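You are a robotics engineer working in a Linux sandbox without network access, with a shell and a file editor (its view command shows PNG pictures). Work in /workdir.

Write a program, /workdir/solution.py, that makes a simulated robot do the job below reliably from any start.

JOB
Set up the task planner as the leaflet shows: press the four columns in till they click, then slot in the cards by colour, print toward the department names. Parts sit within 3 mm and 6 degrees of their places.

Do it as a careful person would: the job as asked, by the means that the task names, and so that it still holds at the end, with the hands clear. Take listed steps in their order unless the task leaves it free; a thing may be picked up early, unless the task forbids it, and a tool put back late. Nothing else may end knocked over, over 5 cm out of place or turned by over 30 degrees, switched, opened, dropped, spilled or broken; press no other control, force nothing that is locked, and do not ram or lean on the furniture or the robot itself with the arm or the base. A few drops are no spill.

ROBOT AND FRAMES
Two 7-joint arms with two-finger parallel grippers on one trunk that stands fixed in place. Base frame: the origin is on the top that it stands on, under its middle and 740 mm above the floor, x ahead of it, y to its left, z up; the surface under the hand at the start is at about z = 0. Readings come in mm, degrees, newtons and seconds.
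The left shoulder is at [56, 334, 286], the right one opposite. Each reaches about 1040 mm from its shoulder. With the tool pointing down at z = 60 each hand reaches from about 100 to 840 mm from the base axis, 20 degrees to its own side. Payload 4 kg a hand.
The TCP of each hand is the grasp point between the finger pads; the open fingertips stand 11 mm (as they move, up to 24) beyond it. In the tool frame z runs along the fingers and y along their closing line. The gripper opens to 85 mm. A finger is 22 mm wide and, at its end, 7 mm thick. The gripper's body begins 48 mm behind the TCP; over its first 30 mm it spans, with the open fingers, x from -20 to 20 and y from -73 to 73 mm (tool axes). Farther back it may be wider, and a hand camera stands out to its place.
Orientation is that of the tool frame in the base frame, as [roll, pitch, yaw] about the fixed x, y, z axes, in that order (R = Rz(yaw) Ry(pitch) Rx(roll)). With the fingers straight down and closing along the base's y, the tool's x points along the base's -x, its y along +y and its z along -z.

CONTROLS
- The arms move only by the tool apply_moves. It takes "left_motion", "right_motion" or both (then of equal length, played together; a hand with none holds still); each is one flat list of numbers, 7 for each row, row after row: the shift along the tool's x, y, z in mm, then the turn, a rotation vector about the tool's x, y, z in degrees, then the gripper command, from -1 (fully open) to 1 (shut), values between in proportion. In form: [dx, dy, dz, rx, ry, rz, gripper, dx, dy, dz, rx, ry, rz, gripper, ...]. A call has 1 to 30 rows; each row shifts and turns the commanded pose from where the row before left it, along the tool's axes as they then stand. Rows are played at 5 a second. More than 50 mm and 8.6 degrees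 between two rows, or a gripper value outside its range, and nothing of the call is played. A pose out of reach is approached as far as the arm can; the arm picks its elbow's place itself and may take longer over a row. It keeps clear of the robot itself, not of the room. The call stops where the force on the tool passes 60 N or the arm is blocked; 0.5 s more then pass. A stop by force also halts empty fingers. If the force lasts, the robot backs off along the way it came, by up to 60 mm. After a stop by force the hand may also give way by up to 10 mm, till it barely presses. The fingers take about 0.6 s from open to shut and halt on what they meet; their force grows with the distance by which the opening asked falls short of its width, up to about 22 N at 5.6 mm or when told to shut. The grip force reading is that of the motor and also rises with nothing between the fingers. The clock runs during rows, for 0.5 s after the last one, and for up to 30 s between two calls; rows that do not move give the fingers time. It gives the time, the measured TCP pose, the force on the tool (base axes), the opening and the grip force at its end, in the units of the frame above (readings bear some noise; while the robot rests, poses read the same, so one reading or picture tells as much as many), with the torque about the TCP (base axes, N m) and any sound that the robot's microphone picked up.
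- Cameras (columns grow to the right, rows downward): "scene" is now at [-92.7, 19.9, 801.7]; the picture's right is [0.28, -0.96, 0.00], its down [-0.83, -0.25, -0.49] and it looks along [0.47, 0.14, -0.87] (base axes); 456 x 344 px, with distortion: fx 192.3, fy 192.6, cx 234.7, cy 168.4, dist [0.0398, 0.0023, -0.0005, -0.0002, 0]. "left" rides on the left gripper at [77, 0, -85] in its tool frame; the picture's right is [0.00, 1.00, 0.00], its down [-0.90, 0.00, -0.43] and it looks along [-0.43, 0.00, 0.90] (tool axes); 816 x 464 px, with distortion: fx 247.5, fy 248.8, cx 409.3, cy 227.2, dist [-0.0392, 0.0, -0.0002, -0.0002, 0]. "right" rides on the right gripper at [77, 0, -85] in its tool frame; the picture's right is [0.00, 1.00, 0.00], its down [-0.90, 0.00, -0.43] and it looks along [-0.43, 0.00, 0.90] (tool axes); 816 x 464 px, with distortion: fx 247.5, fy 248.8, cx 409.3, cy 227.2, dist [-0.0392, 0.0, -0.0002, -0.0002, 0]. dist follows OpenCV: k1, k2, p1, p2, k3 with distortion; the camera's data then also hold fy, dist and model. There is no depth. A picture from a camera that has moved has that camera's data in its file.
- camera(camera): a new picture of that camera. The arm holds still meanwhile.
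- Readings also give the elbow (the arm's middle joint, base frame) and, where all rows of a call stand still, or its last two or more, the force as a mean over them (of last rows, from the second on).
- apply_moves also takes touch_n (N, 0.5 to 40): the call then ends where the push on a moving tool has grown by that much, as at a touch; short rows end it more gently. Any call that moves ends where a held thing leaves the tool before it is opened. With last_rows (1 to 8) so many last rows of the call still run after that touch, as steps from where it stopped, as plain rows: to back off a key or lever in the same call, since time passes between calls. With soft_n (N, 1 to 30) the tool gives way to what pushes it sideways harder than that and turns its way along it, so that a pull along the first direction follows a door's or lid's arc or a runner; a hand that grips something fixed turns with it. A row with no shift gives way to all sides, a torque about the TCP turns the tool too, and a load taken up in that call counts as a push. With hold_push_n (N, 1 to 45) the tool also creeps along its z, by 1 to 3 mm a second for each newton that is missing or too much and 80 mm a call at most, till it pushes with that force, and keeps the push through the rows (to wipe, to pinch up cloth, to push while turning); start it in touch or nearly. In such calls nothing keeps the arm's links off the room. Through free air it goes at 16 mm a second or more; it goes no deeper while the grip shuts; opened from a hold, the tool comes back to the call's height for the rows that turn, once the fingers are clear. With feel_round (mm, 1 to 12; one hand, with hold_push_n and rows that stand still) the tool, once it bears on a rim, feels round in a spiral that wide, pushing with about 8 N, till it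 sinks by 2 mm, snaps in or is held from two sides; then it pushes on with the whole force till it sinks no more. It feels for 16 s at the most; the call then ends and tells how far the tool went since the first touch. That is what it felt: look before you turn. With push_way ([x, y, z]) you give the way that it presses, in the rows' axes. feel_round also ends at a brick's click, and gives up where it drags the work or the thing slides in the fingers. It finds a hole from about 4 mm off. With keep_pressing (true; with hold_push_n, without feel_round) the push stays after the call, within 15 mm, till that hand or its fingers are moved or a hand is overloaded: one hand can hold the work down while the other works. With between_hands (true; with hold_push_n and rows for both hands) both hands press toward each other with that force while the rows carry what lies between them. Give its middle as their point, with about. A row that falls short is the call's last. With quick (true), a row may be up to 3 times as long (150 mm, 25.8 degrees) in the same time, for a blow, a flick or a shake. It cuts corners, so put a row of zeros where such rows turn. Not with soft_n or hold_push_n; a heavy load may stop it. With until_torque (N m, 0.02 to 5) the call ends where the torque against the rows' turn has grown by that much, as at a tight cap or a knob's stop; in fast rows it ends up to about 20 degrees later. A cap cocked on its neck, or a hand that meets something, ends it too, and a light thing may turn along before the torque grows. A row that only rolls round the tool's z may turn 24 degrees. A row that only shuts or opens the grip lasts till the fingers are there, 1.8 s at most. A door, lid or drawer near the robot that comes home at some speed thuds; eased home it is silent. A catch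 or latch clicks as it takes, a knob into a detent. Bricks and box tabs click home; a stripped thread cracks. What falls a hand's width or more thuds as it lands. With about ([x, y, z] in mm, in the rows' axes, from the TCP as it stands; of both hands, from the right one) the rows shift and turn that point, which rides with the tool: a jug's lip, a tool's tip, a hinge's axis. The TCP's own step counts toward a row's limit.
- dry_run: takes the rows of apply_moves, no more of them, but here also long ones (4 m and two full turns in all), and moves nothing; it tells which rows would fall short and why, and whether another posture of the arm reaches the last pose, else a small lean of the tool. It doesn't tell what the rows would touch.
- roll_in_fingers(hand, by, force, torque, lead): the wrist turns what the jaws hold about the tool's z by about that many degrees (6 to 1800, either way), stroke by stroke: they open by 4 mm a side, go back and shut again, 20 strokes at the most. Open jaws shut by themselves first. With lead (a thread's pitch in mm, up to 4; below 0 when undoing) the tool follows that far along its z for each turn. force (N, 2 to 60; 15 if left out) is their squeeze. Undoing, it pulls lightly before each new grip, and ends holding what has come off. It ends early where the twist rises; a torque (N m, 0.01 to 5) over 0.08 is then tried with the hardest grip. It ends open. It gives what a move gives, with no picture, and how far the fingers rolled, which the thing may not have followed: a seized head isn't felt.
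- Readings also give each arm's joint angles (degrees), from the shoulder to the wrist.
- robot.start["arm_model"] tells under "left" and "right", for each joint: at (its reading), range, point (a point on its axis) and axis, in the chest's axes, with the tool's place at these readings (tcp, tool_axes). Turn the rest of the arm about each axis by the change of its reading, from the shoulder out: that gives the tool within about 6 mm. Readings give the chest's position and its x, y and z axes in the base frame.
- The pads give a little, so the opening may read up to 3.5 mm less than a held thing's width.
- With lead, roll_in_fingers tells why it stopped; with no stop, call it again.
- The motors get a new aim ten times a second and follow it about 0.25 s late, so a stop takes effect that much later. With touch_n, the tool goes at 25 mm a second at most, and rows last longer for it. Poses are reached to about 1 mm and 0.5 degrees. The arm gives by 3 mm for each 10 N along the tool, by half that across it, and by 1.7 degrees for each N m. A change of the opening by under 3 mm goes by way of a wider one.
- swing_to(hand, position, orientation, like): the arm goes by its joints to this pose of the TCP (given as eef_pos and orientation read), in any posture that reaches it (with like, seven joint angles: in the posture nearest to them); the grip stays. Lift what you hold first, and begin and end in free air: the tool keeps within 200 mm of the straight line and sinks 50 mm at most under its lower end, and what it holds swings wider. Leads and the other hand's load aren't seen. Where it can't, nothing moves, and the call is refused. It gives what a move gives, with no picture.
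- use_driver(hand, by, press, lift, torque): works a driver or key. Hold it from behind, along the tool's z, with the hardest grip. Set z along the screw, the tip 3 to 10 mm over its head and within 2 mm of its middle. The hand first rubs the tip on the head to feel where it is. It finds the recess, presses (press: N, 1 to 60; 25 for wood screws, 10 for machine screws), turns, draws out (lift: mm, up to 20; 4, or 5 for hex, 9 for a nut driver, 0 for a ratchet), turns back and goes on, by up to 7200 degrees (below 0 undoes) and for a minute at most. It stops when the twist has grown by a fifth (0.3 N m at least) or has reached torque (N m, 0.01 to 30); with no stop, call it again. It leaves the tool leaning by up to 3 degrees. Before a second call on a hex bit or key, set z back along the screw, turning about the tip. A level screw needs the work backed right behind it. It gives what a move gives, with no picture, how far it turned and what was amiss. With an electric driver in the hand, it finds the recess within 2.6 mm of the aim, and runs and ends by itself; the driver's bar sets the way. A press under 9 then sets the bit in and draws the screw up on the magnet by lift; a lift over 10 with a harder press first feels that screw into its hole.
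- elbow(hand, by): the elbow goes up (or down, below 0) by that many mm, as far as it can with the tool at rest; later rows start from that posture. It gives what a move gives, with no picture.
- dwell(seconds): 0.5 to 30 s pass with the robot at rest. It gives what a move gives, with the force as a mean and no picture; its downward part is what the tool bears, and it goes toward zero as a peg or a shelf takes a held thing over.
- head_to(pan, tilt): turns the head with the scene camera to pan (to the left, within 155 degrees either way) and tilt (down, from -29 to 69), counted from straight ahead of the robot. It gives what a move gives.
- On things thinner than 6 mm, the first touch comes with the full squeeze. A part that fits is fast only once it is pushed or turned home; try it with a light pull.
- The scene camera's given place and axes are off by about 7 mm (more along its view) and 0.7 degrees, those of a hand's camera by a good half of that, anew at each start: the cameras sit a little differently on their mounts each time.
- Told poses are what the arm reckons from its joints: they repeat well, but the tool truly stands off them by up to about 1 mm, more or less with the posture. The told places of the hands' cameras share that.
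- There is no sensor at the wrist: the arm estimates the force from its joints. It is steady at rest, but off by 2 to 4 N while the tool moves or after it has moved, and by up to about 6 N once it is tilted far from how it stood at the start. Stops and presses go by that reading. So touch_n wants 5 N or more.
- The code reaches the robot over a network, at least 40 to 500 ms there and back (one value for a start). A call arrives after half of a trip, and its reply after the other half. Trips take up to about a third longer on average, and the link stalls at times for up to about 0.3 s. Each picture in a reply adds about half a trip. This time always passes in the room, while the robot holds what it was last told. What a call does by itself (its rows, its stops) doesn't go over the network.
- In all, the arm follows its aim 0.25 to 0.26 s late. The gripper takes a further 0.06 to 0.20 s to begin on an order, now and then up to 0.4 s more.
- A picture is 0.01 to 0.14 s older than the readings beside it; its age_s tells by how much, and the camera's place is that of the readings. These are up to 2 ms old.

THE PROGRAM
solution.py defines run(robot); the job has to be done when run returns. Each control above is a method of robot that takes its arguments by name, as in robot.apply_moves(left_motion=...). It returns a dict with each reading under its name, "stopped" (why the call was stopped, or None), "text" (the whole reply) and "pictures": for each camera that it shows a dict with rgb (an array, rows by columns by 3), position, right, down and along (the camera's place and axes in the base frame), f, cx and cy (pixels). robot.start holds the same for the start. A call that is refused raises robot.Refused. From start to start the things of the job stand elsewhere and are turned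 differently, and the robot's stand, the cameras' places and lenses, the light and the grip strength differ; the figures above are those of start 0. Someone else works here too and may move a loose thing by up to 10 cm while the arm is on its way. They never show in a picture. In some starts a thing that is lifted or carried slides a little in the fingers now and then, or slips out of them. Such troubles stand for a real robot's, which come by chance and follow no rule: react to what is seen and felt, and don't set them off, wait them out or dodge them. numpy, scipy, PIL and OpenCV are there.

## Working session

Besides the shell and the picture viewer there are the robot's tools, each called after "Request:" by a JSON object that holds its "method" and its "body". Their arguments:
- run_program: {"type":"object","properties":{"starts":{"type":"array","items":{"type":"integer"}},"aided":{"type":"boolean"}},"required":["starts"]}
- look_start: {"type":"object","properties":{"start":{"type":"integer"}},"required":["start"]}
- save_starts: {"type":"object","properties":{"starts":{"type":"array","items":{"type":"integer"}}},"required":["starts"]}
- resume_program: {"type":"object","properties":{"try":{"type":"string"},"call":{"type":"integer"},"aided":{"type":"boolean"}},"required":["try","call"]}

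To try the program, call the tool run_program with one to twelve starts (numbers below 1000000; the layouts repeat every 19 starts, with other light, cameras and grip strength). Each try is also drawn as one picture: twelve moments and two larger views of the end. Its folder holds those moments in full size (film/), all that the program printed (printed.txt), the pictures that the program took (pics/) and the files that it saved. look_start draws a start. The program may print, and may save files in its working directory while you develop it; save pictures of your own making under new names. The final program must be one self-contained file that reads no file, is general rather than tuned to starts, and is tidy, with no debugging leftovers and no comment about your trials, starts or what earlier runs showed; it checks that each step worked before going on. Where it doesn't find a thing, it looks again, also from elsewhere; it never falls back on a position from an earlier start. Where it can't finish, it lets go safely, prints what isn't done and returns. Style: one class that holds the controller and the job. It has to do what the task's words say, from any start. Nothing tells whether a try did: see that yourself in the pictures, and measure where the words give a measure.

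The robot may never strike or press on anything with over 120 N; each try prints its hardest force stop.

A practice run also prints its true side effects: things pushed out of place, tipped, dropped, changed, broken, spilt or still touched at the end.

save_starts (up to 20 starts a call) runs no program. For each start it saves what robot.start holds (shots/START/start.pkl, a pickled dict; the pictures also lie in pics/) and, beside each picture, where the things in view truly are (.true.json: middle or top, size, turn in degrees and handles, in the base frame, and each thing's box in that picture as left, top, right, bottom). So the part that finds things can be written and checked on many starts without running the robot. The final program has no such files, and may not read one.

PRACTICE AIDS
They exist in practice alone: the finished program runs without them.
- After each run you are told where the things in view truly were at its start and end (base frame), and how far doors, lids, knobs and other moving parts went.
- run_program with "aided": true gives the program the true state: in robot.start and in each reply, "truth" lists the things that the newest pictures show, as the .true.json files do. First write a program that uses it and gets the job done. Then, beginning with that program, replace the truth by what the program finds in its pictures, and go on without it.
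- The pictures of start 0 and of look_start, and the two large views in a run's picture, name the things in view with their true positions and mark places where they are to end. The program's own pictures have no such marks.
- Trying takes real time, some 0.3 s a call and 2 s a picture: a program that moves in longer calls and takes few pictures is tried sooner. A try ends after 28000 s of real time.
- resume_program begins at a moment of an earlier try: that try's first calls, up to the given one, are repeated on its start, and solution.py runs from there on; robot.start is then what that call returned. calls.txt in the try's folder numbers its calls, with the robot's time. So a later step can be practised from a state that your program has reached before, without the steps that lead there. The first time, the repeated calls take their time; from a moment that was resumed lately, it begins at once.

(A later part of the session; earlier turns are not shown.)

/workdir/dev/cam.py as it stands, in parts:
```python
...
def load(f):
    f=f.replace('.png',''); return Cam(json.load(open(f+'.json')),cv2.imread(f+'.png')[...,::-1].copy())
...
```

View /workdir/v/a.png

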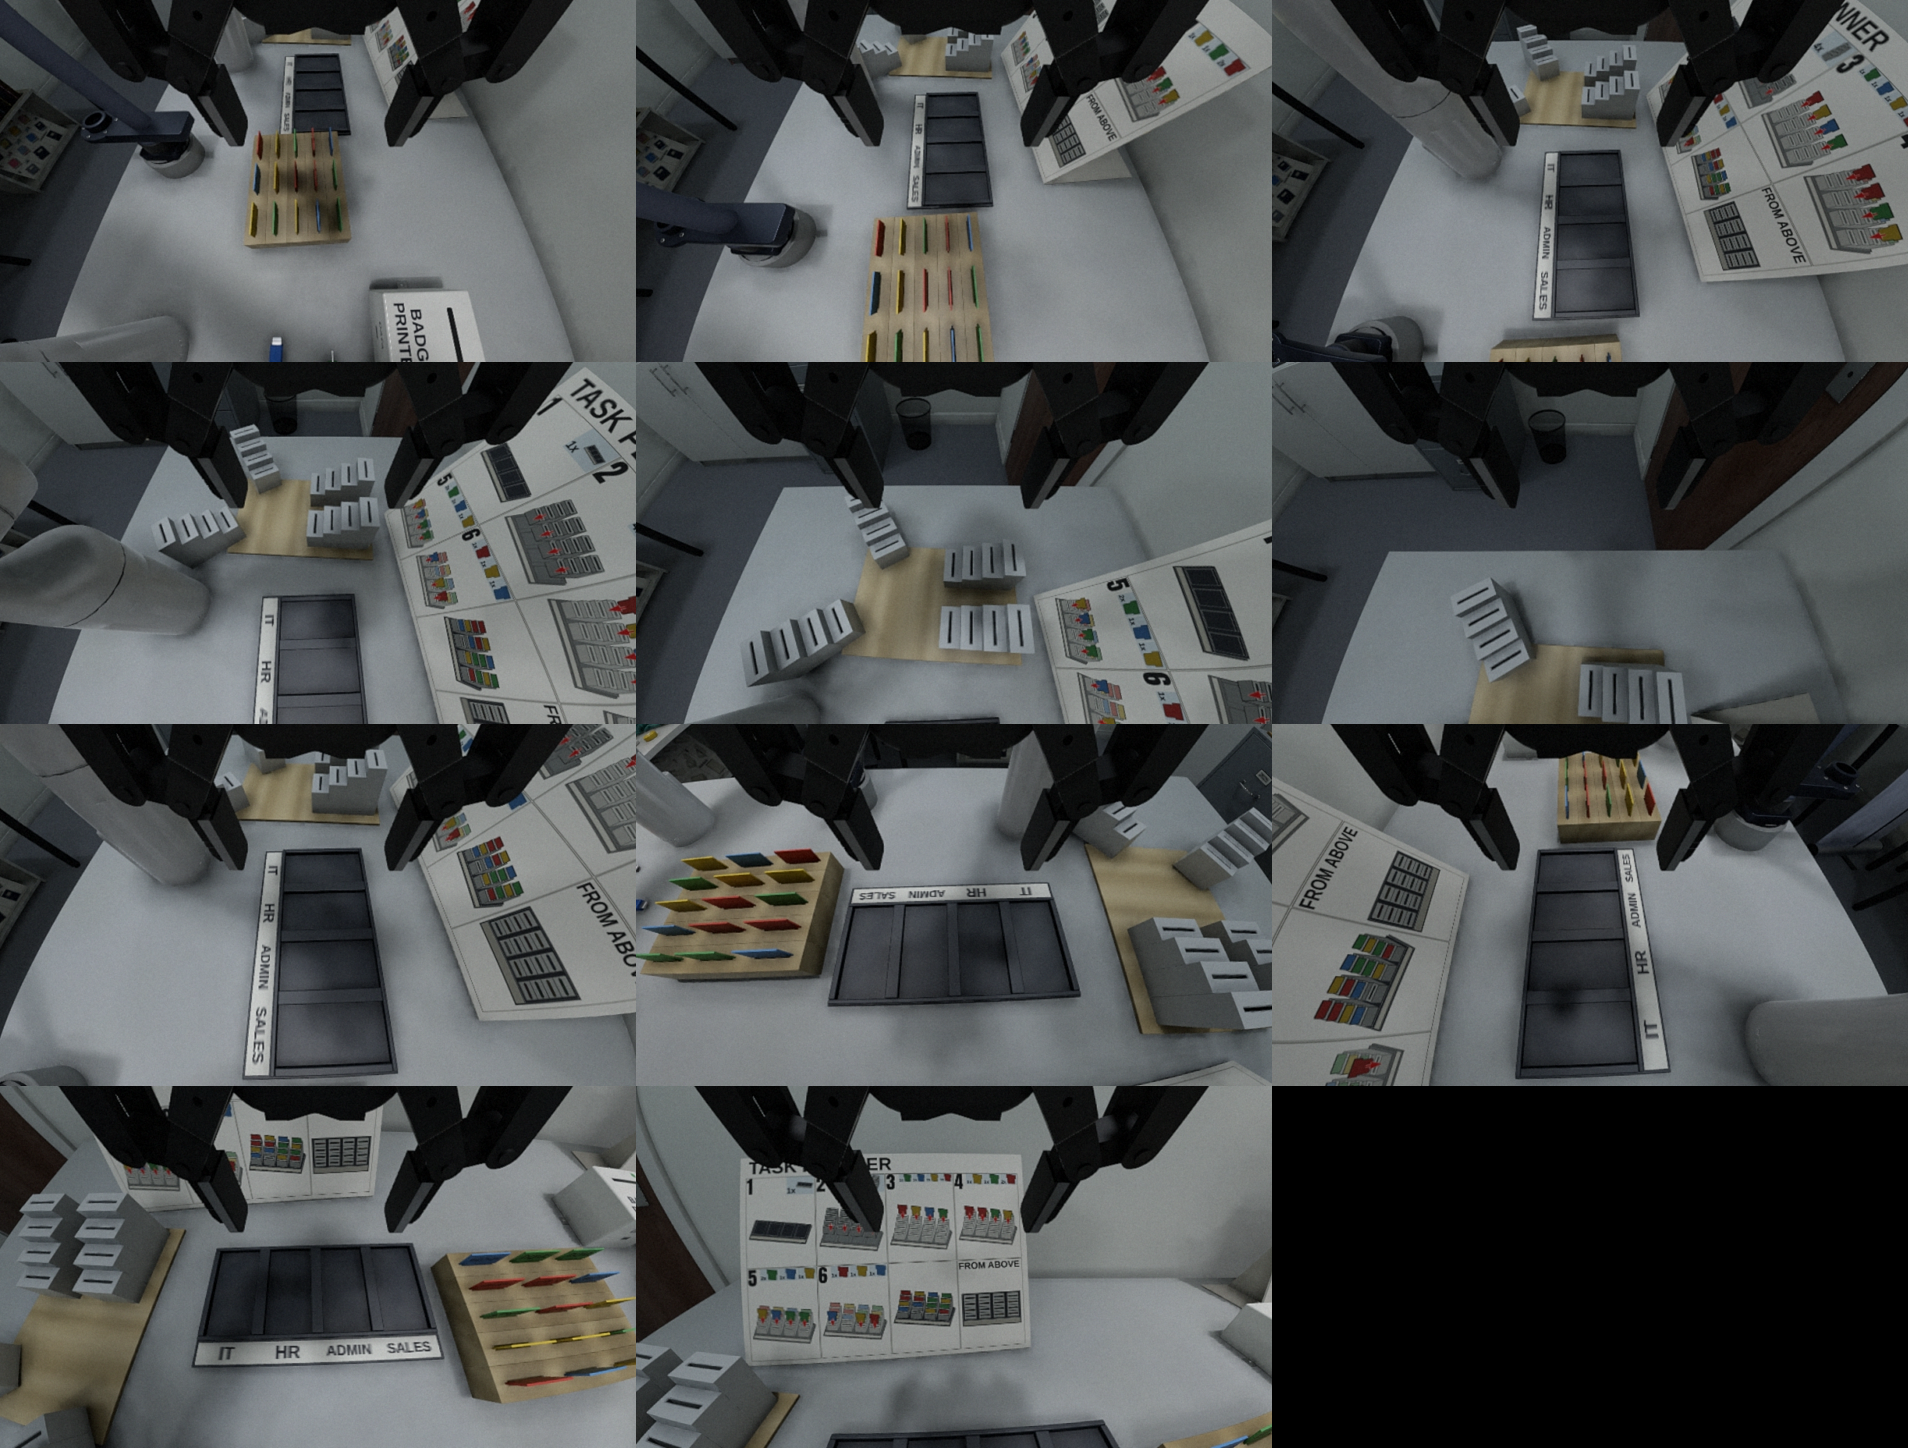

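Request:
{"method": "run_program", "body": {"starts": [1,2,3,5,6,7,8,9,10,11,12,14], "aided": true}}

```text
start 1: the program ran to its end; ended at 62 s after 25 calls; force stops 0; side effects: none; picture: runs/006_start1/film.png
truly, at the start (base frame, mm): planner base middle [336.0, 153.0, 8.0], turned -180.0 degrees; red planner card middle [301.0, -166.0, 36.0], turned -98.0 degrees; yellow planner card middle [226.0, -226.0, 36.0], turned -98.0 degrees; blue planner card middle [376.0, -106.0, 36.0], turned -98.0 degrees; green planner card middle [258.0, -230.0, 36.0], turned -98.0 degrees; red planner card middle [246.0, -87.0, 36.0], turned -98.0 degrees; red planner card middle [334.0, -171.0, 36.0], turned -98.0 degrees; green planner card middle [356.0, -245.0, 36.0], turned -98.0 degrees; yellow planner card middle [279.0, -92.0, 36.0], turned -98.0 degrees; yellow planner card middle [291.0, -235.0, 36.0], turned -98.0 degrees; blue planner card middle [236.0, -156.0, 36.0], turned -98.0 degrees; green planner card middle [366.0, -175.0, 36.0], turned -98.0 degrees; green planner card middle [311.0, -97.0, 36.0], turned -98.0 degrees; blue planner card middle [324.0, -240.0, 36.0], turned -98.0 degrees; yellow planner card middle [268.0, -161.0, 36.0], turned -98.0 degrees; red planner card middle [344.0, -101.0, 36.0], turned -98.0 degrees
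truly, at the end (base frame, mm): planner base middle [336.0, 153.0, 8.0], turned -180.0 degrees; red planner card middle [301.0, -166.0, 36.0], turned -98.0 degrees; yellow planner card middle [226.0, -226.0, 36.0], turned -98.0 degrees; blue planner card middle [376.0, -106.0, 36.0], turned -98.0 degrees; green planner card middle [258.0, -230.0, 36.0], turned -98.0 degrees; red planner card middle [246.0, -87.0, 36.0], turned -98.0 degrees; red planner card middle [334.0, -171.0, 36.0], turned -98.0 degrees; green planner card middle [356.0, -245.0, 36.0], turned -98.0 degrees; yellow planner card middle [279.0, -92.0, 36.0], turned -98.0 degrees; yellow planner card middle [291.0, -235.0, 36.0], turned -98.0 degrees; blue planner card middle [236.0, -156.0, 36.0], turned -98.0 degrees; green planner card middle [366.0, -175.0, 36.0], turned -98.0 degrees; green planner card middle [311.0, -97.0, 36.0], turned -98.0 degrees; blue planner card middle [324.0, -240.0, 36.0], turned -98.0 degrees; yellow planner card middle [268.0, -161.0, 36.0], turned -98.0 degrees; red planner card middle [344.0, -101.0, 36.0], turned -98.0 degrees

start 2: the program ran to its end; ended at 62 s after 25 calls; force stops 0; side effects: none; picture: runs/006_start2/film.png
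truly, at the start (base frame, mm): planner base middle [309.0, 110.0, 8.0], turned -161.0 degrees; red planner card middle [300.0, -195.0, 36.0], turned -91.0 degrees; yellow planner card middle [232.0, -264.0, 36.0], turned -91.0 degrees; blue planner card middle [367.0, -126.0, 36.0], turned -91.0 degrees; green planner card middle [265.0, -264.0, 36.0], turned -91.0 degrees; red planner card middle [235.0, -124.0, 36.0], turned -91.0 degrees; red planner card middle [333.0, -196.0, 36.0], turned -91.0 degrees; green planner card middle [364.0, -266.0, 36.0], turned -91.0 degrees; yellow planner card middle [268.0, -124.0, 36.0], turned -91.0 degrees; yellow planner card middle [298.0, -265.0, 36.0], turned -91.0 degrees; blue planner card middle [234.0, -194.0, 36.0], turned -91.0 degrees; green planner card middle [366.0, -196.0, 36.0], turned -91.0 degrees; green planner card middle [301.0, -125.0, 36.0], turned -91.0 degrees; blue planner card middle [331.0, -266.0, 36.0], turned -91.0 degrees; yellow planner card middle [267.0, -194.0, 36.0], turned -91.0 degrees; red planner card middle [334.0, -126.0, 36.0], turned -91.0 degrees
truly, at the end (base frame, mm): planner base middle [309.0, 110.0, 8.0], turned -161.0 degrees; red planner card middle [300.0, -195.0, 36.0], turned -91.0 degrees; yellow planner card middle [232.0, -264.0, 36.0], turned -91.0 degrees; blue planner card middle [367.0, -126.0, 36.0], turned -91.0 degrees; green planner card middle [265.0, -264.0, 36.0], turned -91.0 degrees; red planner card middle [235.0, -124.0, 36.0], turned -91.0 degrees; red planner card middle [333.0, -196.0, 36.0], turned -91.0 degrees; green planner card middle [364.0, -266.0, 36.0], turned -91.0 degrees; yellow planner card middle [268.0, -124.0, 36.0], turned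 -91.0 degrees; yellow planner card middle [298.0, -265.0, 36.0], turned -91.0 degrees; blue planner card middle [234.0, -194.0, 36.0], turned -91.0 degrees; green planner card middle [366.0, -196.0, 36.0], turned -91.0 degrees; green planner card middle [301.0, -125.0, 36.0], turned -91.0 degrees; blue planner card middle [331.0, -266.0, 36.0], turned -91.0 degrees; yellow planner card middle [267.0, -194.0, 36.0], turned -91.0 degrees; red planner card middle [334.0, -126.0, 36.0], turned -91.0 degrees

start 3: the program ran to its end; ended at 68 s after 25 calls; force stops 0; side effects: none; picture: runs/006_start3/film.png
truly, at the start (base frame, mm): planner base middle [310.0, 167.0, 8.0], turned -90.0 degrees; red planner card middle [256.0, -132.0, 36.0], turned -94.0 degrees; yellow planner card middle [185.0, -196.0, 36.0], turned -94.0 degrees; blue planner card middle [327.0, -67.0, 36.0], turned -94.0 degrees; green planner card middle [218.0, -199.0, 36.0], turned -94.0 degrees; red planner card middle [195.0, -57.0, 36.0], turned -94.0 degrees; red planner card middle [289.0, -134.0, 36.0], turned -94.0 degrees; green planner card middle [316.0, -206.0, 36.0], turned -94.0 degrees; yellow planner card middle [228.0, -59.0, 36.0], turned -94.0 degrees; yellow planner card middle [251.0, -201.0, 36.0], turned -94.0 degrees; blue planner card middle [190.0, -127.0, 36.0], turned -94.0 degrees; green planner card middle [322.0, -136.0, 36.0], turned -94.0 degrees; green planner card middle [261.0, -62.0, 36.0], turned -94.0 degrees; blue planner card middle [284.0, -204.0, 36.0], turned -94.0 degrees; yellow planner card middle [223.0, -129.0, 36.0], turned -94.0 degrees; red planner card middle [294.0, -64.0, 36.0], turned -94.0 degrees
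truly, at the end (base frame, mm): planner base middle [310.0, 167.0, 8.0], turned -90.0 degrees; red planner card middle [256.0, -132.0, 36.0], turned -94.0 degrees; yellow planner card middle [185.0, -196.0, 36.0], turned -94.0 degrees; blue planner card middle [327.0, -67.0, 36.0], turned -94.0 degrees; green planner card middle [218.0, -199.0, 36.0], turned -94.0 degrees; red planner card middle [195.0, -57.0, 36.0], turned -94.0 degrees; red planner card middle [289.0, -134.0, 36.0], turned -94.0 degrees; green planner card middle [316.0, -206.0, 36.0], turned -94.0 degrees; yellow planner card middle [228.0, -59.0, 36.0], turned -94.0 degrees; yellow planner card middle [251.0, -201.0, 36.0], turned -94.0 degrees; blue planner card middle [190.0, -127.0, 36.0], turned -94.0 degrees; green planner card middle [322.0, -136.0, 36.0], turned -94.0 degrees; green planner card middle [261.0, -62.0, 36.0], turned -94.0 degrees; blue planner card middle [284.0, -204.0, 36.0], turned -94.0 degrees; yellow planner card middle [223.0, -129.0, 36.0], turned -94.0 degrees; red planner card middle [294.0, -64.0, 36.0], turned -94.0 degrees

start 5: the program ran to its end; ended at 62 s after 25 calls; force stops 0; side effects: none; picture: runs/006_start5/film.png
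truly, at the start (base frame, mm): planner base middle [348.0, 168.0, 8.0], turned -96.0 degrees; red planner card middle [251.0, -118.0, 36.0], turned -84.0 degrees; yellow planner card middle [193.0, -194.0, 36.0], turned -84.0 degrees; blue planner card middle [310.0, -42.0, 36.0], turned -84.0 degrees; green planner card middle [225.0, -191.0, 36.0], turned -84.0 degrees; red planner card middle [179.0, -55.0, 36.0], turned -84.0 degrees; red planner card middle [284.0, -115.0, 36.0], turned -84.0 degrees; green planner card middle [324.0, -181.0, 36.0], turned -84.0 degrees; yellow planner card middle [212.0, -52.0, 36.0], turned -84.0 degrees; yellow planner card middle [258.0, -188.0, 36.0], turned -84.0 degrees; blue planner card middle [186.0, -125.0, 36.0], turned -84.0 degrees; green planner card middle [317.0, -112.0, 36.0], turned -84.0 degrees; green planner card middle [244.0, -48.0, 36.0], turned -84.0 degrees; blue planner card middle [291.0, -184.0, 36.0], turned -84.0 degrees; yellow planner card middle [219.0, -121.0, 36.0], turned -84.0 degrees; red planner card middle [277.0, -45.0, 36.0], turned -84.0 degrees
truly, at the end (base frame, mm): planner base middle [348.0, 168.0, 8.0], turned -96.0 degrees; red planner card middle [251.0, -118.0, 36.0], turned -84.0 degrees; yellow planner card middle [193.0, -194.0, 36.0], turned -84.0 degrees; blue planner card middle [310.0, -42.0, 36.0], turned -84.0 degrees; green planner card middle [225.0, -191.0, 36.0], turned -84.0 degrees; red planner card middle [179.0, -55.0, 36.0], turned -84.0 degrees; red planner card middle [284.0, -115.0, 36.0], turned -84.0 degrees; green planner card middle [324.0, -181.0, 36.0], turned -84.0 degrees; yellow planner card middle [212.0, -52.0, 36.0], turned -84.0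 degrees; yellow planner card middle [258.0, -188.0, 36.0], turned -84.0 degrees; blue planner card middle [186.0, -125.0, 36.0], turned -84.0 degrees; green planner card middle [317.0, -112.0, 36.0], turned -84.0 degrees; green planner card middle [244.0, -48.0, 36.0], turned -84.0 degrees; blue planner card middle [291.0, -184.0, 36.0], turned -84.0 degrees; yellow planner card middle [219.0, -121.0, 36.0], turned -84.0 degrees; red planner card middle [277.0, -45.0, 36.0], turned -84.0 degrees

start 6: the program ran to its end; ended at 60 s after 25 calls; force stops 0; side effects: none; picture: runs/006_start6/film.png
truly, at the start (base frame, mm): planner base middle [393.0, 106.0, 8.0], turned 89.0 degrees; red planner card middle [289.0, -188.0, 36.0], turned -89.0 degrees; yellow planner card middle [224.0, -260.0, 36.0], turned -89.0 degrees; blue planner card middle [353.0, -117.0, 36.0], turned -89.0 degrees; green planner card middle [257.0, -259.0, 36.0], turned -89.0 degrees; red planner card middle [221.0, -120.0, 36.0], turned -89.0 degrees; red planner card middle [322.0, -187.0, 36.0], turned -89.0 degrees; green planner card middle [356.0, -257.0, 36.0], turned -89.0 degrees; yellow planner card middle [254.0, -119.0, 36.0], turned -89.0 degrees; yellow planner card middle [290.0, -258.0, 36.0], turned -89.0 degrees; blue planner card middle [223.0, -190.0, 36.0], turned -89.0 degrees; green planner card middle [355.0, -187.0, 36.0], turned -89.0 degrees; green planner card middle [287.0, -118.0, 36.0], turned -89.0 degrees; blue planner card middle [323.0, -257.0, 36.0], turned -89.0 degrees; yellow planner card middle [256.0, -189.0, 36.0], turned -89.0 degrees; red planner card middle [320.0, -117.0, 36.0], turned -89.0 degrees
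truly, at the end (base frame, mm): planner base middle [393.0, 106.0, 8.0], turned 89.0 degrees; red planner card middle [289.0, -188.0, 36.0], turned -89.0 degrees; yellow planner card middle [224.0, -260.0, 36.0], turned -89.0 degrees; blue planner card middle [353.0, -117.0, 36.0], turned -89.0 degrees; green planner card middle [257.0, -259.0, 36.0], turned -89.0 degrees; red planner card middle [221.0, -120.0, 36.0], turned -89.0 degrees; red planner card middle [322.0, -187.0, 36.0], turned -89.0 degrees; green planner card middle [356.0, -257.0, 36.0], turned -89.0 degrees; yellow planner card middle [254.0, -119.0, 36.0], turned -89.0 degrees; yellow planner card middle [290.0, -258.0, 36.0], turned -89.0 degrees; blue planner card middle [223.0, -190.0, 36.0], turned -89.0 degrees; green planner card middle [355.0, -187.0, 36.0], turned -89.0 degrees; green planner card middle [287.0, -118.0, 36.0], turned -89.0 degrees; blue planner card middle [323.0, -257.0, 36.0], turned -89.0 degrees; yellow planner card middle [256.0, -189.0, 36.0], turned -89.0 degrees; red planner card middle [320.0, -117.0, 36.0], turned -89.0 degrees

start 7: the program ran to its end; ended at 57 s after 25 calls; force stops 0; side effects: none; picture: runs/006_start7/film.png
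truly, at the start (base frame, mm): planner base middle [315.0, 138.0, 8.0], turned 14.0 degrees; red planner card middle [302.0, -193.0, 36.0], turned -91.0 degrees; yellow planner card middle [235.0, -262.0, 36.0], turned -91.0 degrees; blue planner card middle [369.0, -124.0, 36.0], turned -91.0 degrees; green planner card middle [268.0, -262.0, 36.0], turned -91.0 degrees; red planner card middle [237.0, -122.0, 36.0], turned -91.0 degrees; red planner card middle [335.0, -193.0, 36.0], turned -91.0 degrees; green planner card middle [367.0, -264.0, 36.0], turned -91.0 degrees; yellow planner card middle [270.0, -122.0, 36.0], turned -91.0 degrees; yellow planner card middle [301.0, -263.0, 36.0], turned -91.0 degrees; blue planner card middle [236.0, -192.0, 36.0], turned -91.0 degrees; green planner card middle [368.0, -194.0, 36.0], turned -91.0 degrees; green planner card middle [303.0, -123.0, 36.0], turned -91.0 degrees; blue planner card middle [334.0, -263.0, 36.0], turned -91.0 degrees; yellow planner card middle [269.0, -192.0, 36.0], turned -91.0 degrees; red planner card middle [336.0, -123.0, 36.0], turned -91.0 degrees
truly, at the end (base frame, mm): planner base middle [315.0, 138.0, 8.0], turned 14.0 degrees; red planner card middle [302.0, -193.0, 36.0], turned -91.0 degrees; yellow planner card middle [235.0, -262.0, 36.0], turned -91.0 degrees; blue planner card middle [369.0, -124.0, 36.0], turned -91.0 degrees; green planner card middle [268.0, -262.0, 36.0], turned -91.0 degrees; red planner card middle [237.0, -122.0, 36.0], turned -91.0 degrees; red planner card middle [335.0, -193.0, 36.0], turned -91.0 degrees; green planner card middle [367.0, -264.0, 36.0], turned -91.0 degrees; yellow planner card middle [270.0, -122.0, 36.0], turned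 -91.0 degrees; yellow planner card middle [301.0, -263.0, 36.0], turned -91.0 degrees; blue planner card middle [236.0, -192.0, 36.0], turned -91.0 degrees; green planner card middle [368.0, -194.0, 36.0], turned -91.0 degrees; green planner card middle [303.0, -123.0, 36.0], turned -91.0 degrees; blue planner card middle [334.0, -263.0, 36.0], turned -91.0 degrees; yellow planner card middle [269.0, -192.0, 36.0], turned -91.0 degrees; red planner card middle [336.0, -123.0, 36.0], turned -91.0 degrees

start 8: the program ran to its end; ended at 57 s after 25 calls; force stops 0; side effects: none; picture: runs/006_start8/film.png
truly, at the start (base frame, mm): planner base middle [292.0, 123.0, 8.0], turned 108.0 degrees; red planner card middle [308.0, -167.0, 36.0], turned -88.0 degrees; yellow planner card middle [244.0, -239.0, 36.0], turned -88.0 degrees; blue planner card middle [372.0, -95.0, 36.0], turned -88.0 degrees; green planner card middle [277.0, -238.0, 36.0], turned -88.0 degrees; red planner card middle [240.0, -99.0, 36.0], turned -88.0 degrees; red planner card middle [341.0, -166.0, 36.0], turned -88.0 degrees; green planner card middle [376.0, -235.0, 36.0], turned -88.0 degrees; yellow planner card middle [273.0, -98.0, 36.0], turned -88.0 degrees; yellow planner card middle [310.0, -237.0, 36.0], turned -88.0 degrees; blue planner card middle [242.0, -169.0, 36.0], turned -88.0 degrees; green planner card middle [374.0, -165.0, 36.0], turned -88.0 degrees; green planner card middle [306.0, -97.0, 36.0], turned -88.0 degrees; blue planner card middle [343.0, -236.0, 36.0], turned -88.0 degrees; yellow planner card middle [275.0, -168.0, 36.0], turned -88.0 degrees; red planner card middle [339.0, -96.0, 36.0], turned -88.0 degrees
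truly, at the end (base frame, mm): planner base middle [292.0, 123.0, 8.0], turned 108.0 degrees; red planner card middle [308.0, -167.0, 36.0], turned -88.0 degrees; yellow planner card middle [244.0, -239.0, 36.0], turned -88.0 degrees; blue planner card middle [372.0, -95.0, 36.0], turned -88.0 degrees; green planner card middle [277.0, -238.0, 36.0], turned -88.0 degrees; red planner card middle [240.0, -99.0, 36.0], turned -88.0 degrees; red planner card middle [341.0, -166.0, 36.0], turned -88.0 degrees; green planner card middle [376.0, -235.0, 36.0], turned -88.0 degrees; yellow planner card middle [273.0, -98.0, 36.0], turned -88.0 degrees; yellow planner card middle [310.0, -237.0, 36.0], turned -88.0 degrees; blue planner card middle [242.0, -169.0, 36.0], turned -88.0 degrees; green planner card middle [374.0, -165.0, 36.0], turned -88.0 degrees; green planner card middle [306.0, -97.0, 36.0], turned -88.0 degrees; blue planner card middle [343.0, -236.0, 36.0], turned -88.0 degrees; yellow planner card middle [275.0, -168.0, 36.0], turned -88.0 degrees; red planner card middle [339.0, -96.0, 36.0], turned -88.0 degrees

start 9: the program ran to its end; ended at 59 s after 25 calls; force stops 0; side effects: none; picture: runs/006_start9/film.png
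truly, at the start (base frame, mm): planner base middle [288.0, 133.0, 8.0], turned 85.0 degrees; red planner card middle [298.0, -167.0, 36.0], turned -88.0 degrees; yellow planner card middle [235.0, -239.0, 36.0], turned -88.0 degrees; blue planner card middle [361.0, -94.0, 36.0], turned -88.0 degrees; green planner card middle [268.0, -238.0, 36.0], turned -88.0 degrees; red planner card middle [229.0, -100.0, 36.0], turned -88.0 degrees; red planner card middle [331.0, -165.0, 36.0], turned -88.0 degrees; green planner card middle [367.0, -234.0, 36.0], turned -88.0 degrees; yellow planner card middle [262.0, -98.0, 36.0], turned -88.0 degrees; yellow planner card middle [301.0, -237.0, 36.0], turned -88.0 degrees; blue planner card middle [232.0, -169.0, 36.0], turned -88.0 degrees; green planner card middle [364.0, -164.0, 36.0], turned -88.0 degrees; green planner card middle [295.0, -97.0, 36.0], turned -88.0 degrees; blue planner card middle [334.0, -235.0, 36.0], turned -88.0 degrees; yellow planner card middle [265.0, -168.0, 36.0], turned -88.0 degrees; red planner card middle [328.0, -95.0, 36.0], turned -88.0 degrees
truly, at the end (base frame, mm): planner base middle [288.0, 133.0, 8.0], turned 85.0 degrees; red planner card middle [298.0, -167.0, 36.0], turned -88.0 degrees; yellow planner card middle [235.0, -239.0, 36.0], turned -88.0 degrees; blue planner card middle [361.0, -94.0, 36.0], turned -88.0 degrees; green planner card middle [268.0, -238.0, 36.0], turned -88.0 degrees; red planner card middle [229.0, -100.0, 36.0], turned -88.0 degrees; red planner card middle [331.0, -165.0, 36.0], turned -88.0 degrees; green planner card middle [367.0, -234.0, 36.0], turned -88.0 degrees; yellow planner card middle [262.0, -98.0, 36.0], turned -88.0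 degrees; yellow planner card middle [301.0, -237.0, 36.0], turned -88.0 degrees; blue planner card middle [232.0, -169.0, 36.0], turned -88.0 degrees; green planner card middle [364.0, -164.0, 36.0], turned -88.0 degrees; green planner card middle [295.0, -97.0, 36.0], turned -88.0 degrees; blue planner card middle [334.0, -235.0, 36.0], turned -88.0 degrees; yellow planner card middle [265.0, -168.0, 36.0], turned -88.0 degrees; red planner card middle [328.0, -95.0, 36.0], turned -88.0 degrees

start 10: the program ran to its end; ended at 59 s after 25 calls; force stops 0; side effects: none; picture: runs/006_start10/film.png
truly, at the start (base frame, mm): planner base middle [320.0, 203.0, 8.0], turned -85.0 degrees; red planner card middle [265.0, -75.0, 36.0], turned -90.0 degrees; yellow planner card middle [199.0, -145.0, 36.0], turned -90.0 degrees; blue planner card middle [331.0, -5.0, 36.0], turned -90.0 degrees; green planner card middle [232.0, -145.0, 36.0], turned -90.0 degrees; red planner card middle [199.0, -5.0, 36.0], turned -90.0 degrees; red planner card middle [298.0, -75.0, 36.0], turned -90.0 degrees; green planner card middle [331.0, -145.0, 36.0], turned -90.0 degrees; yellow planner card middle [232.0, -5.0, 36.0], turned -90.0 degrees; yellow planner card middle [265.0, -145.0, 36.0], turned -90.0 degrees; blue planner card middle [199.0, -75.0, 36.0], turned -90.0 degrees; green planner card middle [331.0, -75.0, 36.0], turned -90.0 degrees; green planner card middle [265.0, -5.0, 36.0], turned -90.0 degrees; blue planner card middle [298.0, -145.0, 36.0], turned -90.0 degrees; yellow planner card middle [232.0, -75.0, 36.0], turned -90.0 degrees; red planner card middle [298.0, -5.0, 36.0], turned -90.0 degrees
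truly, at the end (base frame, mm): planner base middle [320.0, 203.0, 8.0], turned -85.0 degrees; red planner card middle [265.0, -75.0, 36.0], turned -90.0 degrees; yellow planner card middle [199.0, -145.0, 36.0], turned -90.0 degrees; blue planner card middle [331.0, -5.0, 36.0], turned -90.0 degrees; green planner card middle [232.0, -145.0, 36.0], turned -90.0 degrees; red planner card middle [199.0, -5.0, 36.0], turned -90.0 degrees; red planner card middle [298.0, -75.0, 36.0], turned -90.0 degrees; green planner card middle [331.0, -145.0, 36.0], turned -90.0 degrees; yellow planner card middle [232.0, -5.0, 36.0], turned -90.0 degrees; yellow planner card middle [265.0, -145.0, 36.0], turned -90.0 degrees; blue planner card middle [199.0, -75.0, 36.0], turned -90.0 degrees; green planner card middle [331.0, -75.0, 36.0], turned -90.0 degrees; green planner card middle [265.0, -5.0, 36.0], turned -90.0 degrees; blue planner card middle [298.0, -145.0, 36.0], turned -90.0 degrees; yellow planner card middle [232.0, -75.0, 36.0], turned -90.0 degrees; red planner card middle [298.0, -5.0, 36.0], turned -90.0 degrees

start 11: the program ran to its end; ended at 60 s after 25 calls; force stops 0; side effects: none; picture: runs/006_start11/film.png
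truly, at the start (base frame, mm): planner base middle [364.0, 123.0, 8.0], turned -85.0 degrees; red planner card middle [307.0, -171.0, 36.0], turned -84.0 degrees; yellow planner card middle [249.0, -247.0, 36.0], turned -84.0 degrees; blue planner card middle [366.0, -94.0, 36.0], turned -84.0 degrees; green planner card middle [282.0, -244.0, 36.0], turned -84.0 degrees; red planner card middle [234.0, -108.0, 36.0], turned -84.0 degrees; red planner card middle [340.0, -167.0, 36.0], turned -84.0 degrees; green planner card middle [380.0, -233.0, 36.0], turned -84.0 degrees; yellow planner card middle [267.0, -104.0, 36.0], turned -84.0 degrees; yellow planner card middle [314.0, -240.0, 36.0], turned -84.0 degrees; blue planner card middle [242.0, -177.0, 36.0], turned -84.0 degrees; green planner card middle [373.0, -164.0, 36.0], turned -84.0 degrees; green planner card middle [300.0, -101.0, 36.0], turned -84.0 degrees; blue planner card middle [347.0, -237.0, 36.0], turned -84.0 degrees; yellow planner card middle [274.0, -174.0, 36.0], turned -84.0 degrees; red planner card middle [333.0, -98.0, 36.0], turned -84.0 degrees
truly, at the end (base frame, mm): planner base middle [364.0, 123.0, 8.0], turned -85.0 degrees; red planner card middle [307.0, -171.0, 36.0], turned -84.0 degrees; yellow planner card middle [249.0, -247.0, 36.0], turned -84.0 degrees; blue planner card middle [366.0, -94.0, 36.0], turned -84.0 degrees; green planner card middle [282.0, -244.0, 36.0], turned -84.0 degrees; red planner card middle [234.0, -108.0, 36.0], turned -84.0 degrees; red planner card middle [340.0, -167.0, 36.0], turned -84.0 degrees; green planner card middle [380.0, -233.0, 36.0], turned -84.0 degrees; yellow planner card middle [267.0, -104.0, 36.0], turned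 -84.0 degrees; yellow planner card middle [314.0, -240.0, 36.0], turned -84.0 degrees; blue planner card middle [242.0, -177.0, 36.0], turned -84.0 degrees; green planner card middle [373.0, -164.0, 36.0], turned -84.0 degrees; green planner card middle [300.0, -101.0, 36.0], turned -84.0 degrees; blue planner card middle [347.0, -237.0, 36.0], turned -84.0 degrees; yellow planner card middle [274.0, -174.0, 36.0], turned -84.0 degrees; red planner card middle [333.0, -98.0, 36.0], turned -84.0 degrees

start 12: the program ran to its end; ended at 64 s after 23 calls; force stops 0; side effects: none; picture: runs/006_start12/film.png
truly, at the start (base frame, mm): planner base middle [327.0, 54.0, 8.0], turned -94.0 degrees; red planner card middle [315.0, -225.0, 36.0], turned -90.0 degrees; yellow planner card middle [249.0, -295.0, 36.0], turned -90.0 degrees; blue planner card middle [381.0, -155.0, 36.0], turned -90.0 degrees; green planner card middle [282.0, -295.0, 36.0], turned -90.0 degrees; red planner card middle [249.0, -155.0, 36.0], turned -90.0 degrees; red planner card middle [348.0, -225.0, 36.0], turned -90.0 degrees; green planner card middle [381.0, -295.0, 36.0], turned -90.0 degrees; yellow planner card middle [282.0, -155.0, 36.0], turned -90.0 degrees; yellow planner card middle [315.0, -295.0, 36.0], turned -90.0 degrees; blue planner card middle [249.0, -225.0, 36.0], turned -90.0 degrees; green planner card middle [381.0, -225.0, 36.0], turned -90.0 degrees; green planner card middle [315.0, -155.0, 36.0], turned -90.0 degrees; blue planner card middle [348.0, -295.0, 36.0], turned -90.0 degrees; yellow planner card middle [282.0, -225.0, 36.0], turned -90.0 degrees; red planner card middle [348.0, -155.0, 36.0], turned -90.0 degrees
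truly, at the end (base frame, mm): planner base middle [327.0, 54.0, 8.0], turned -94.0 degrees; red planner card middle [315.0, -225.0, 36.0], turned -90.0 degrees; yellow planner card middle [249.0, -295.0, 36.0], turned -90.0 degrees; blue planner card middle [381.0, -155.0, 36.0], turned -90.0 degrees; green planner card middle [282.0, -295.0, 36.0], turned -90.0 degrees; red planner card middle [249.0, -155.0, 36.0], turned -90.0 degrees; red planner card middle [348.0, -225.0, 36.0], turned -90.0 degrees; green planner card middle [381.0, -295.0, 36.0], turned -90.0 degrees; yellow planner card middle [282.0, -155.0, 36.0], turned -90.0 degrees; yellow planner card middle [315.0, -295.0, 36.0], turned -90.0 degrees; blue planner card middle [249.0, -225.0, 36.0], turned -90.0 degrees; green planner card middle [381.0, -225.0, 36.0], turned -90.0 degrees; green planner card middle [315.0, -155.0, 36.0], turned -90.0 degrees; blue planner card middle [348.0, -295.0, 36.0], turned -90.0 degrees; yellow planner card middle [282.0, -225.0, 36.0], turned -90.0 degrees; red planner card middle [348.0, -155.0, 36.0], turned -90.0 degrees

start 14: the program ran to its end; ended at 60 s after 25 calls; force stops 0; side effects: none; picture: runs/006_start14/film.png
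truly, at the start (base frame, mm): planner base middle [359.0, 123.0, 8.0], turned -82.0 degrees; red planner card middle [298.0, -189.0, 36.0], turned -87.0 degrees; yellow planner card middle [236.0, -263.0, 36.0], turned -87.0 degrees; blue planner card middle [361.0, -116.0, 36.0], turned -87.0 degrees; green planner card middle [269.0, -261.0, 36.0], turned -87.0 degrees; red planner card middle [229.0, -123.0, 36.0], turned -87.0 degrees; red planner card middle [331.0, -188.0, 36.0], turned -87.0 degrees; green planner card middle [368.0, -256.0, 36.0], turned -87.0 degrees; yellow planner card middle [262.0, -121.0, 36.0], turned -87.0 degrees; yellow planner card middle [302.0, -259.0, 36.0], turned -87.0 degrees; blue planner card middle [232.0, -193.0, 36.0], turned -87.0 degrees; green planner card middle [364.0, -186.0, 36.0], turned -87.0 degrees; green planner card middle [295.0, -120.0, 36.0], turned -87.0 degrees; blue planner card middle [335.0, -258.0, 36.0], turned -87.0 degrees; yellow planner card middle [265.0, -191.0, 36.0], turned -87.0 degrees; red planner card middle [328.0, -118.0, 36.0], turned -87.0 degrees
truly, at the end (base frame, mm): planner base middle [359.0, 123.0, 8.0], turned -82.0 degrees; red planner card middle [298.0, -189.0, 36.0], turned -87.0 degrees; yellow planner card middle [236.0, -263.0, 36.0], turned -87.0 degrees; blue planner card middle [361.0, -116.0, 36.0], turned -87.0 degrees; green planner card middle [269.0, -261.0, 36.0], turned -87.0 degrees; red planner card middle [229.0, -123.0, 36.0], turned -87.0 degrees; red planner card middle [331.0, -188.0, 36.0], turned -87.0 degrees; green planner card middle [368.0, -256.0, 36.0], turned -87.0 degrees; yellow planner card middle [262.0, -121.0, 36.0], turned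 -87.0 degrees; yellow planner card middle [302.0, -259.0, 36.0], turned -87.0 degrees; blue planner card middle [232.0, -193.0, 36.0], turned -87.0 degrees; green planner card middle [364.0, -186.0, 36.0], turned -87.0 degrees; green planner card middle [295.0, -120.0, 36.0], turned -87.0 degrees; blue planner card middle [335.0, -258.0, 36.0], turned -87.0 degrees; yellow planner card middle [265.0, -191.0, 36.0], turned -87.0 degrees; red planner card middle [328.0, -118.0, 36.0], turned -87.0 degrees
```

Request:
{"method": "run_program", "body": {"starts": [15,16,17,18], "aided": true}}

```text
start 15: the program ran to its end; ended at 62 s after 25 calls; force stops 0; side effects: none; picture: runs/007_start15/film.png
truly, at the start (base frame, mm): planner base middle [238.0, 161.0, 8.0], turned -95.0 degrees; red planner card middle [265.0, -125.0, 36.0], turned -90.0 degrees; yellow planner card middle [199.0, -195.0, 36.0], turned -90.0 degrees; blue planner card middle [331.0, -55.0, 36.0], turned -90.0 degrees; green planner card middle [232.0, -195.0, 36.0], turned -90.0 degrees; red planner card middle [199.0, -55.0, 36.0], turned -90.0 degrees; red planner card middle [298.0, -125.0, 36.0], turned -90.0 degrees; green planner card middle [331.0, -195.0, 36.0], turned -90.0 degrees; yellow planner card middle [232.0, -55.0, 36.0], turned -90.0 degrees; yellow planner card middle [265.0, -195.0, 36.0], turned -90.0 degrees; blue planner card middle [199.0, -125.0, 36.0], turned -90.0 degrees; green planner card middle [331.0, -125.0, 36.0], turned -90.0 degrees; green planner card middle [265.0, -55.0, 36.0], turned -90.0 degrees; blue planner card middle [298.0, -195.0, 36.0], turned -90.0 degrees; yellow planner card middle [232.0, -125.0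, 36.0], turned -90.0 degrees; red planner card middle [298.0, -55.0, 36.0], turned -90.0 degrees
truly, at the end (base frame, mm): planner base middle [238.0, 161.0, 8.0], turned -95.0 degrees; red planner card middle [265.0, -125.0, 36.0], turned -90.0 degrees; yellow planner card middle [199.0, -195.0, 36.0], turned -90.0 degrees; blue planner card middle [331.0, -55.0, 36.0], turned -90.0 degrees; green planner card middle [232.0, -195.0, 36.0], turned -90.0 degrees; red planner card middle [199.0, -55.0, 36.0], turned -90.0 degrees; red planner card middle [298.0, -125.0, 36.0], turned -90.0 degrees; green planner card middle [331.0, -195.0, 36.0], turned -90.0 degrees; yellow planner card middle [232.0, -55.0, 36.0], turned -90.0 degrees; yellow planner card middle [265.0, -195.0, 36.0], turned -90.0 degrees; blue planner card middle [199.0, -125.0, 36.0], turned -90.0 degrees; green planner card middle [331.0, -125.0, 36.0], turned -90.0 degrees; green planner card middle [265.0, -55.0, 36.0], turned -90.0 degrees; blue planner card middle [298.0, -195.0, 36.0], turned -90.0 degrees; yellow planner card middle [232.0, -125.0, 36.0], turned -90.0 degrees; red planner card middle [298.0, -55.0, 36.0], turned -90.0 degrees

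start 16: the program ran to its end; ended at 56 s after 25 calls; force stops 0; side effects: none; picture: runs/007_start16/film.png
truly, at the start (base frame, mm): planner base middle [331.0, 114.0, 8.0], turned -8.0 degrees; red planner card middle [299.0, -176.0, 36.0], turned -88.0 degrees; yellow planner card middle [235.0, -248.0, 36.0], turned -88.0 degrees; blue planner card middle [363.0, -105.0, 36.0], turned -88.0 degrees; green planner card middle [268.0, -247.0, 36.0], turned -88.0 degrees; red planner card middle [231.0, -108.0, 36.0], turned -88.0 degrees; red planner card middle [332.0, -175.0, 36.0], turned -88.0 degrees; green planner card middle [367.0, -244.0, 36.0], turned -88.0 degrees; yellow planner card middle [264.0, -107.0, 36.0], turned -88.0 degrees; yellow planner card middle [301.0, -246.0, 36.0], turned -88.0 degrees; blue planner card middle [233.0, -178.0, 36.0], turned -88.0 degrees; green planner card middle [365.0, -175.0, 36.0], turned -88.0 degrees; green planner card middle [297.0, -106.0, 36.0], turned -88.0 degrees; blue planner card middle [334.0, -245.0, 36.0], turned -88.0 degrees; yellow planner card middle [266.0, -177.0, 36.0], turned -88.0 degrees; red planner card middle [330.0, -105.0, 36.0], turned -88.0 degrees
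truly, at the end (base frame, mm): planner base middle [331.0, 114.0, 8.0], turned -8.0 degrees; red planner card middle [299.0, -176.0, 36.0], turned -88.0 degrees; yellow planner card middle [235.0, -248.0, 36.0], turned -88.0 degrees; blue planner card middle [363.0, -105.0, 36.0], turned -88.0 degrees; green planner card middle [268.0, -247.0, 36.0], turned -88.0 degrees; red planner card middle [231.0, -108.0, 36.0], turned -88.0 degrees; red planner card middle [332.0, -175.0, 36.0], turned -88.0 degrees; green planner card middle [367.0, -244.0, 36.0], turned -88.0 degrees; yellow planner card middle [264.0, -107.0, 36.0], turned -88.0 degrees; yellow planner card middle [301.0, -246.0, 36.0], turned -88.0 degrees; blue planner card middle [233.0, -178.0, 36.0], turned -88.0 degrees; green planner card middle [365.0, -175.0, 36.0], turned -88.0 degrees; green planner card middle [297.0, -106.0, 36.0], turned -88.0 degrees; blue planner card middle [334.0, -245.0, 36.0], turned -88.0 degrees; yellow planner card middle [266.0, -177.0, 36.0], turned -88.0 degrees; red planner card middle [330.0, -105.0, 36.0], turned -88.0 degrees

start 17: the program ran to its end; ended at 61 s after 25 calls; force stops 0; side effects: none; picture: runs/007_start17/film.png
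truly, at the start (base frame, mm): planner base middle [273.0, 115.0, 8.0], turned 160.0 degrees; red planner card middle [303.0, -176.0, 36.0], turned -84.0 degrees; yellow planner card middle [245.0, -253.0, 36.0], turned -84.0 degrees; blue planner card middle [360.0, -99.0, 36.0], turned -84.0 degrees; green planner card middle [277.0, -249.0, 36.0], turned -84.0 degrees; red planner card middle [229.0, -113.0, 36.0], turned -84.0 degrees; red planner card middle [335.0, -172.0, 36.0], turned -84.0 degrees; green planner card middle [376.0, -238.0, 36.0], turned -84.0 degrees; yellow planner card middle [262.0, -110.0, 36.0], turned -84.0 degrees; yellow planner card middle [310.0, -245.0, 36.0], turned -84.0 degrees; blue planner card middle [237.0, -183.0, 36.0], turned -84.0 degrees; green planner card middle [368.0, -169.0, 36.0], turned -84.0 degrees; green planner card middle [295.0, -106.0, 36.0], turned -84.0 degrees; blue planner card middle [343.0, -242.0, 36.0], turned -84.0 degrees; yellow planner card middle [270.0, -179.0, 36.0], turned -84.0 degrees; red planner card middle [328.0, -103.0, 36.0], turned -84.0 degrees
truly, at the end (base frame, mm): planner base middle [273.0, 115.0, 8.0], turned 160.0 degrees; red planner card middle [303.0, -176.0, 36.0], turned -84.0 degrees; yellow planner card middle [245.0, -253.0, 36.0], turned -84.0 degrees; blue planner card middle [360.0, -99.0, 36.0], turned -84.0 degrees; green planner card middle [277.0, -249.0, 36.0], turned -84.0 degrees; red planner card middle [229.0, -113.0, 36.0], turned -84.0 degrees; red planner card middle [335.0, -172.0, 36.0], turned -84.0 degrees; green planner card middle [376.0, -238.0, 36.0], turned -84.0 degrees; yellow planner card middle [262.0, -110.0, 36.0], turned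 -84.0 degrees; yellow planner card middle [310.0, -245.0, 36.0], turned -84.0 degrees; blue planner card middle [237.0, -183.0, 36.0], turned -84.0 degrees; green planner card middle [368.0, -169.0, 36.0], turned -84.0 degrees; green planner card middle [295.0, -106.0, 36.0], turned -84.0 degrees; blue planner card middle [343.0, -242.0, 36.0], turned -84.0 degrees; yellow planner card middle [270.0, -179.0, 36.0], turned -84.0 degrees; red planner card middle [328.0, -103.0, 36.0], turned -84.0 degrees

start 18: the program ran to its end; ended at 55 s after 25 calls; force stops 0; side effects: none; picture: runs/007_start18/film.png
truly, at the start (base frame, mm): planner base middle [378.0, 128.0, 8.0], turned -90.0 degrees; red planner card middle [305.0, -160.0, 36.0], turned -91.0 degrees; yellow planner card middle [238.0, -229.0, 36.0], turned -91.0 degrees; blue planner card middle [372.0, -90.0, 36.0], turned -91.0 degrees; green planner card middle [271.0, -229.0, 36.0], turned -91.0 degrees; red planner card middle [240.0, -89.0, 36.0], turned -91.0 degrees; red planner card middle [338.0, -160.0, 36.0], turned -91.0 degrees; green planner card middle [370.0, -230.0, 36.0], turned -91.0 degrees; yellow planner card middle [273.0, -89.0, 36.0], turned -91.0 degrees; yellow planner card middle [304.0, -230.0, 36.0], turned -91.0 degrees; blue planner card middle [239.0, -159.0, 36.0], turned -91.0 degrees; green planner card middle [371.0, -160.0, 36.0], turned -91.0 degrees; green planner card middle [306.0, -90.0, 36.0], turned -91.0 degrees; blue planner card middle [337.0, -230.0, 36.0], turned -91.0 degrees; yellow planner card middle [272.0, -159.0, 36.0], turned -91.0 degrees; red planner card middle [339.0, -90.0, 36.0], turned -91.0 degrees
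truly, at the end (base frame, mm): planner base middle [378.0, 128.0, 8.0], turned -90.0 degrees; red planner card middle [305.0, -160.0, 36.0], turned -91.0 degrees; yellow planner card middle [238.0, -229.0, 36.0], turned -91.0 degrees; blue planner card middle [372.0, -90.0, 36.0], turned -91.0 degrees; green planner card middle [271.0, -229.0, 36.0], turned -91.0 degrees; red planner card middle [240.0, -89.0, 36.0], turned -91.0 degrees; red planner card middle [338.0, -160.0, 36.0], turned -91.0 degrees; green planner card middle [370.0, -230.0, 36.0], turned -91.0 degrees; yellow planner card middle [273.0, -89.0, 36.0], turned -91.0 degrees; yellow planner card middle [304.0, -230.0, 36.0], turned -91.0 degrees; blue planner card middle [239.0, -159.0, 36.0], turned -91.0 degrees; green planner card middle [371.0, -160.0, 36.0], turned -91.0 degrees; green planner card middle [306.0, -90.0, 36.0], turned -91.0 degrees; blue planner card middle [337.0, -230.0, 36.0], turned -91.0 degrees; yellow planner card middle [272.0, -159.0, 36.0], turned -91.0 degrees; red planner card middle [339.0, -90.0, 36.0], turned -91.0 degrees
```

```bash
cd /workdir; mkdir -p data; for d in runs/00[567]_start*; do n=${d##*start}; cp $d/log.pkl data/s$n.pkl; done; cat > t3.py <<'E'
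import pickle,cv2,numpy as np
ims=[]
for i in range(19):
    L=pickle.load(open(f'data/s{i}.pkl','rb'))['log']
    im=L[-1]['pic']['rgb'][::-1,::-1,::-1][70:370,110:530].copy()
    cv2.putText(im,str(i),(5,25),0,0.8,(0,255,255),2); ims.append(im)
ims.append(ims[0]*0)
cv2.imwrite('v/a.png',np.vstack([np.hstack(ims[r*4:r*4+4]) for r in range(5)]))
E
python t3.py
```

```text
(no output)
```

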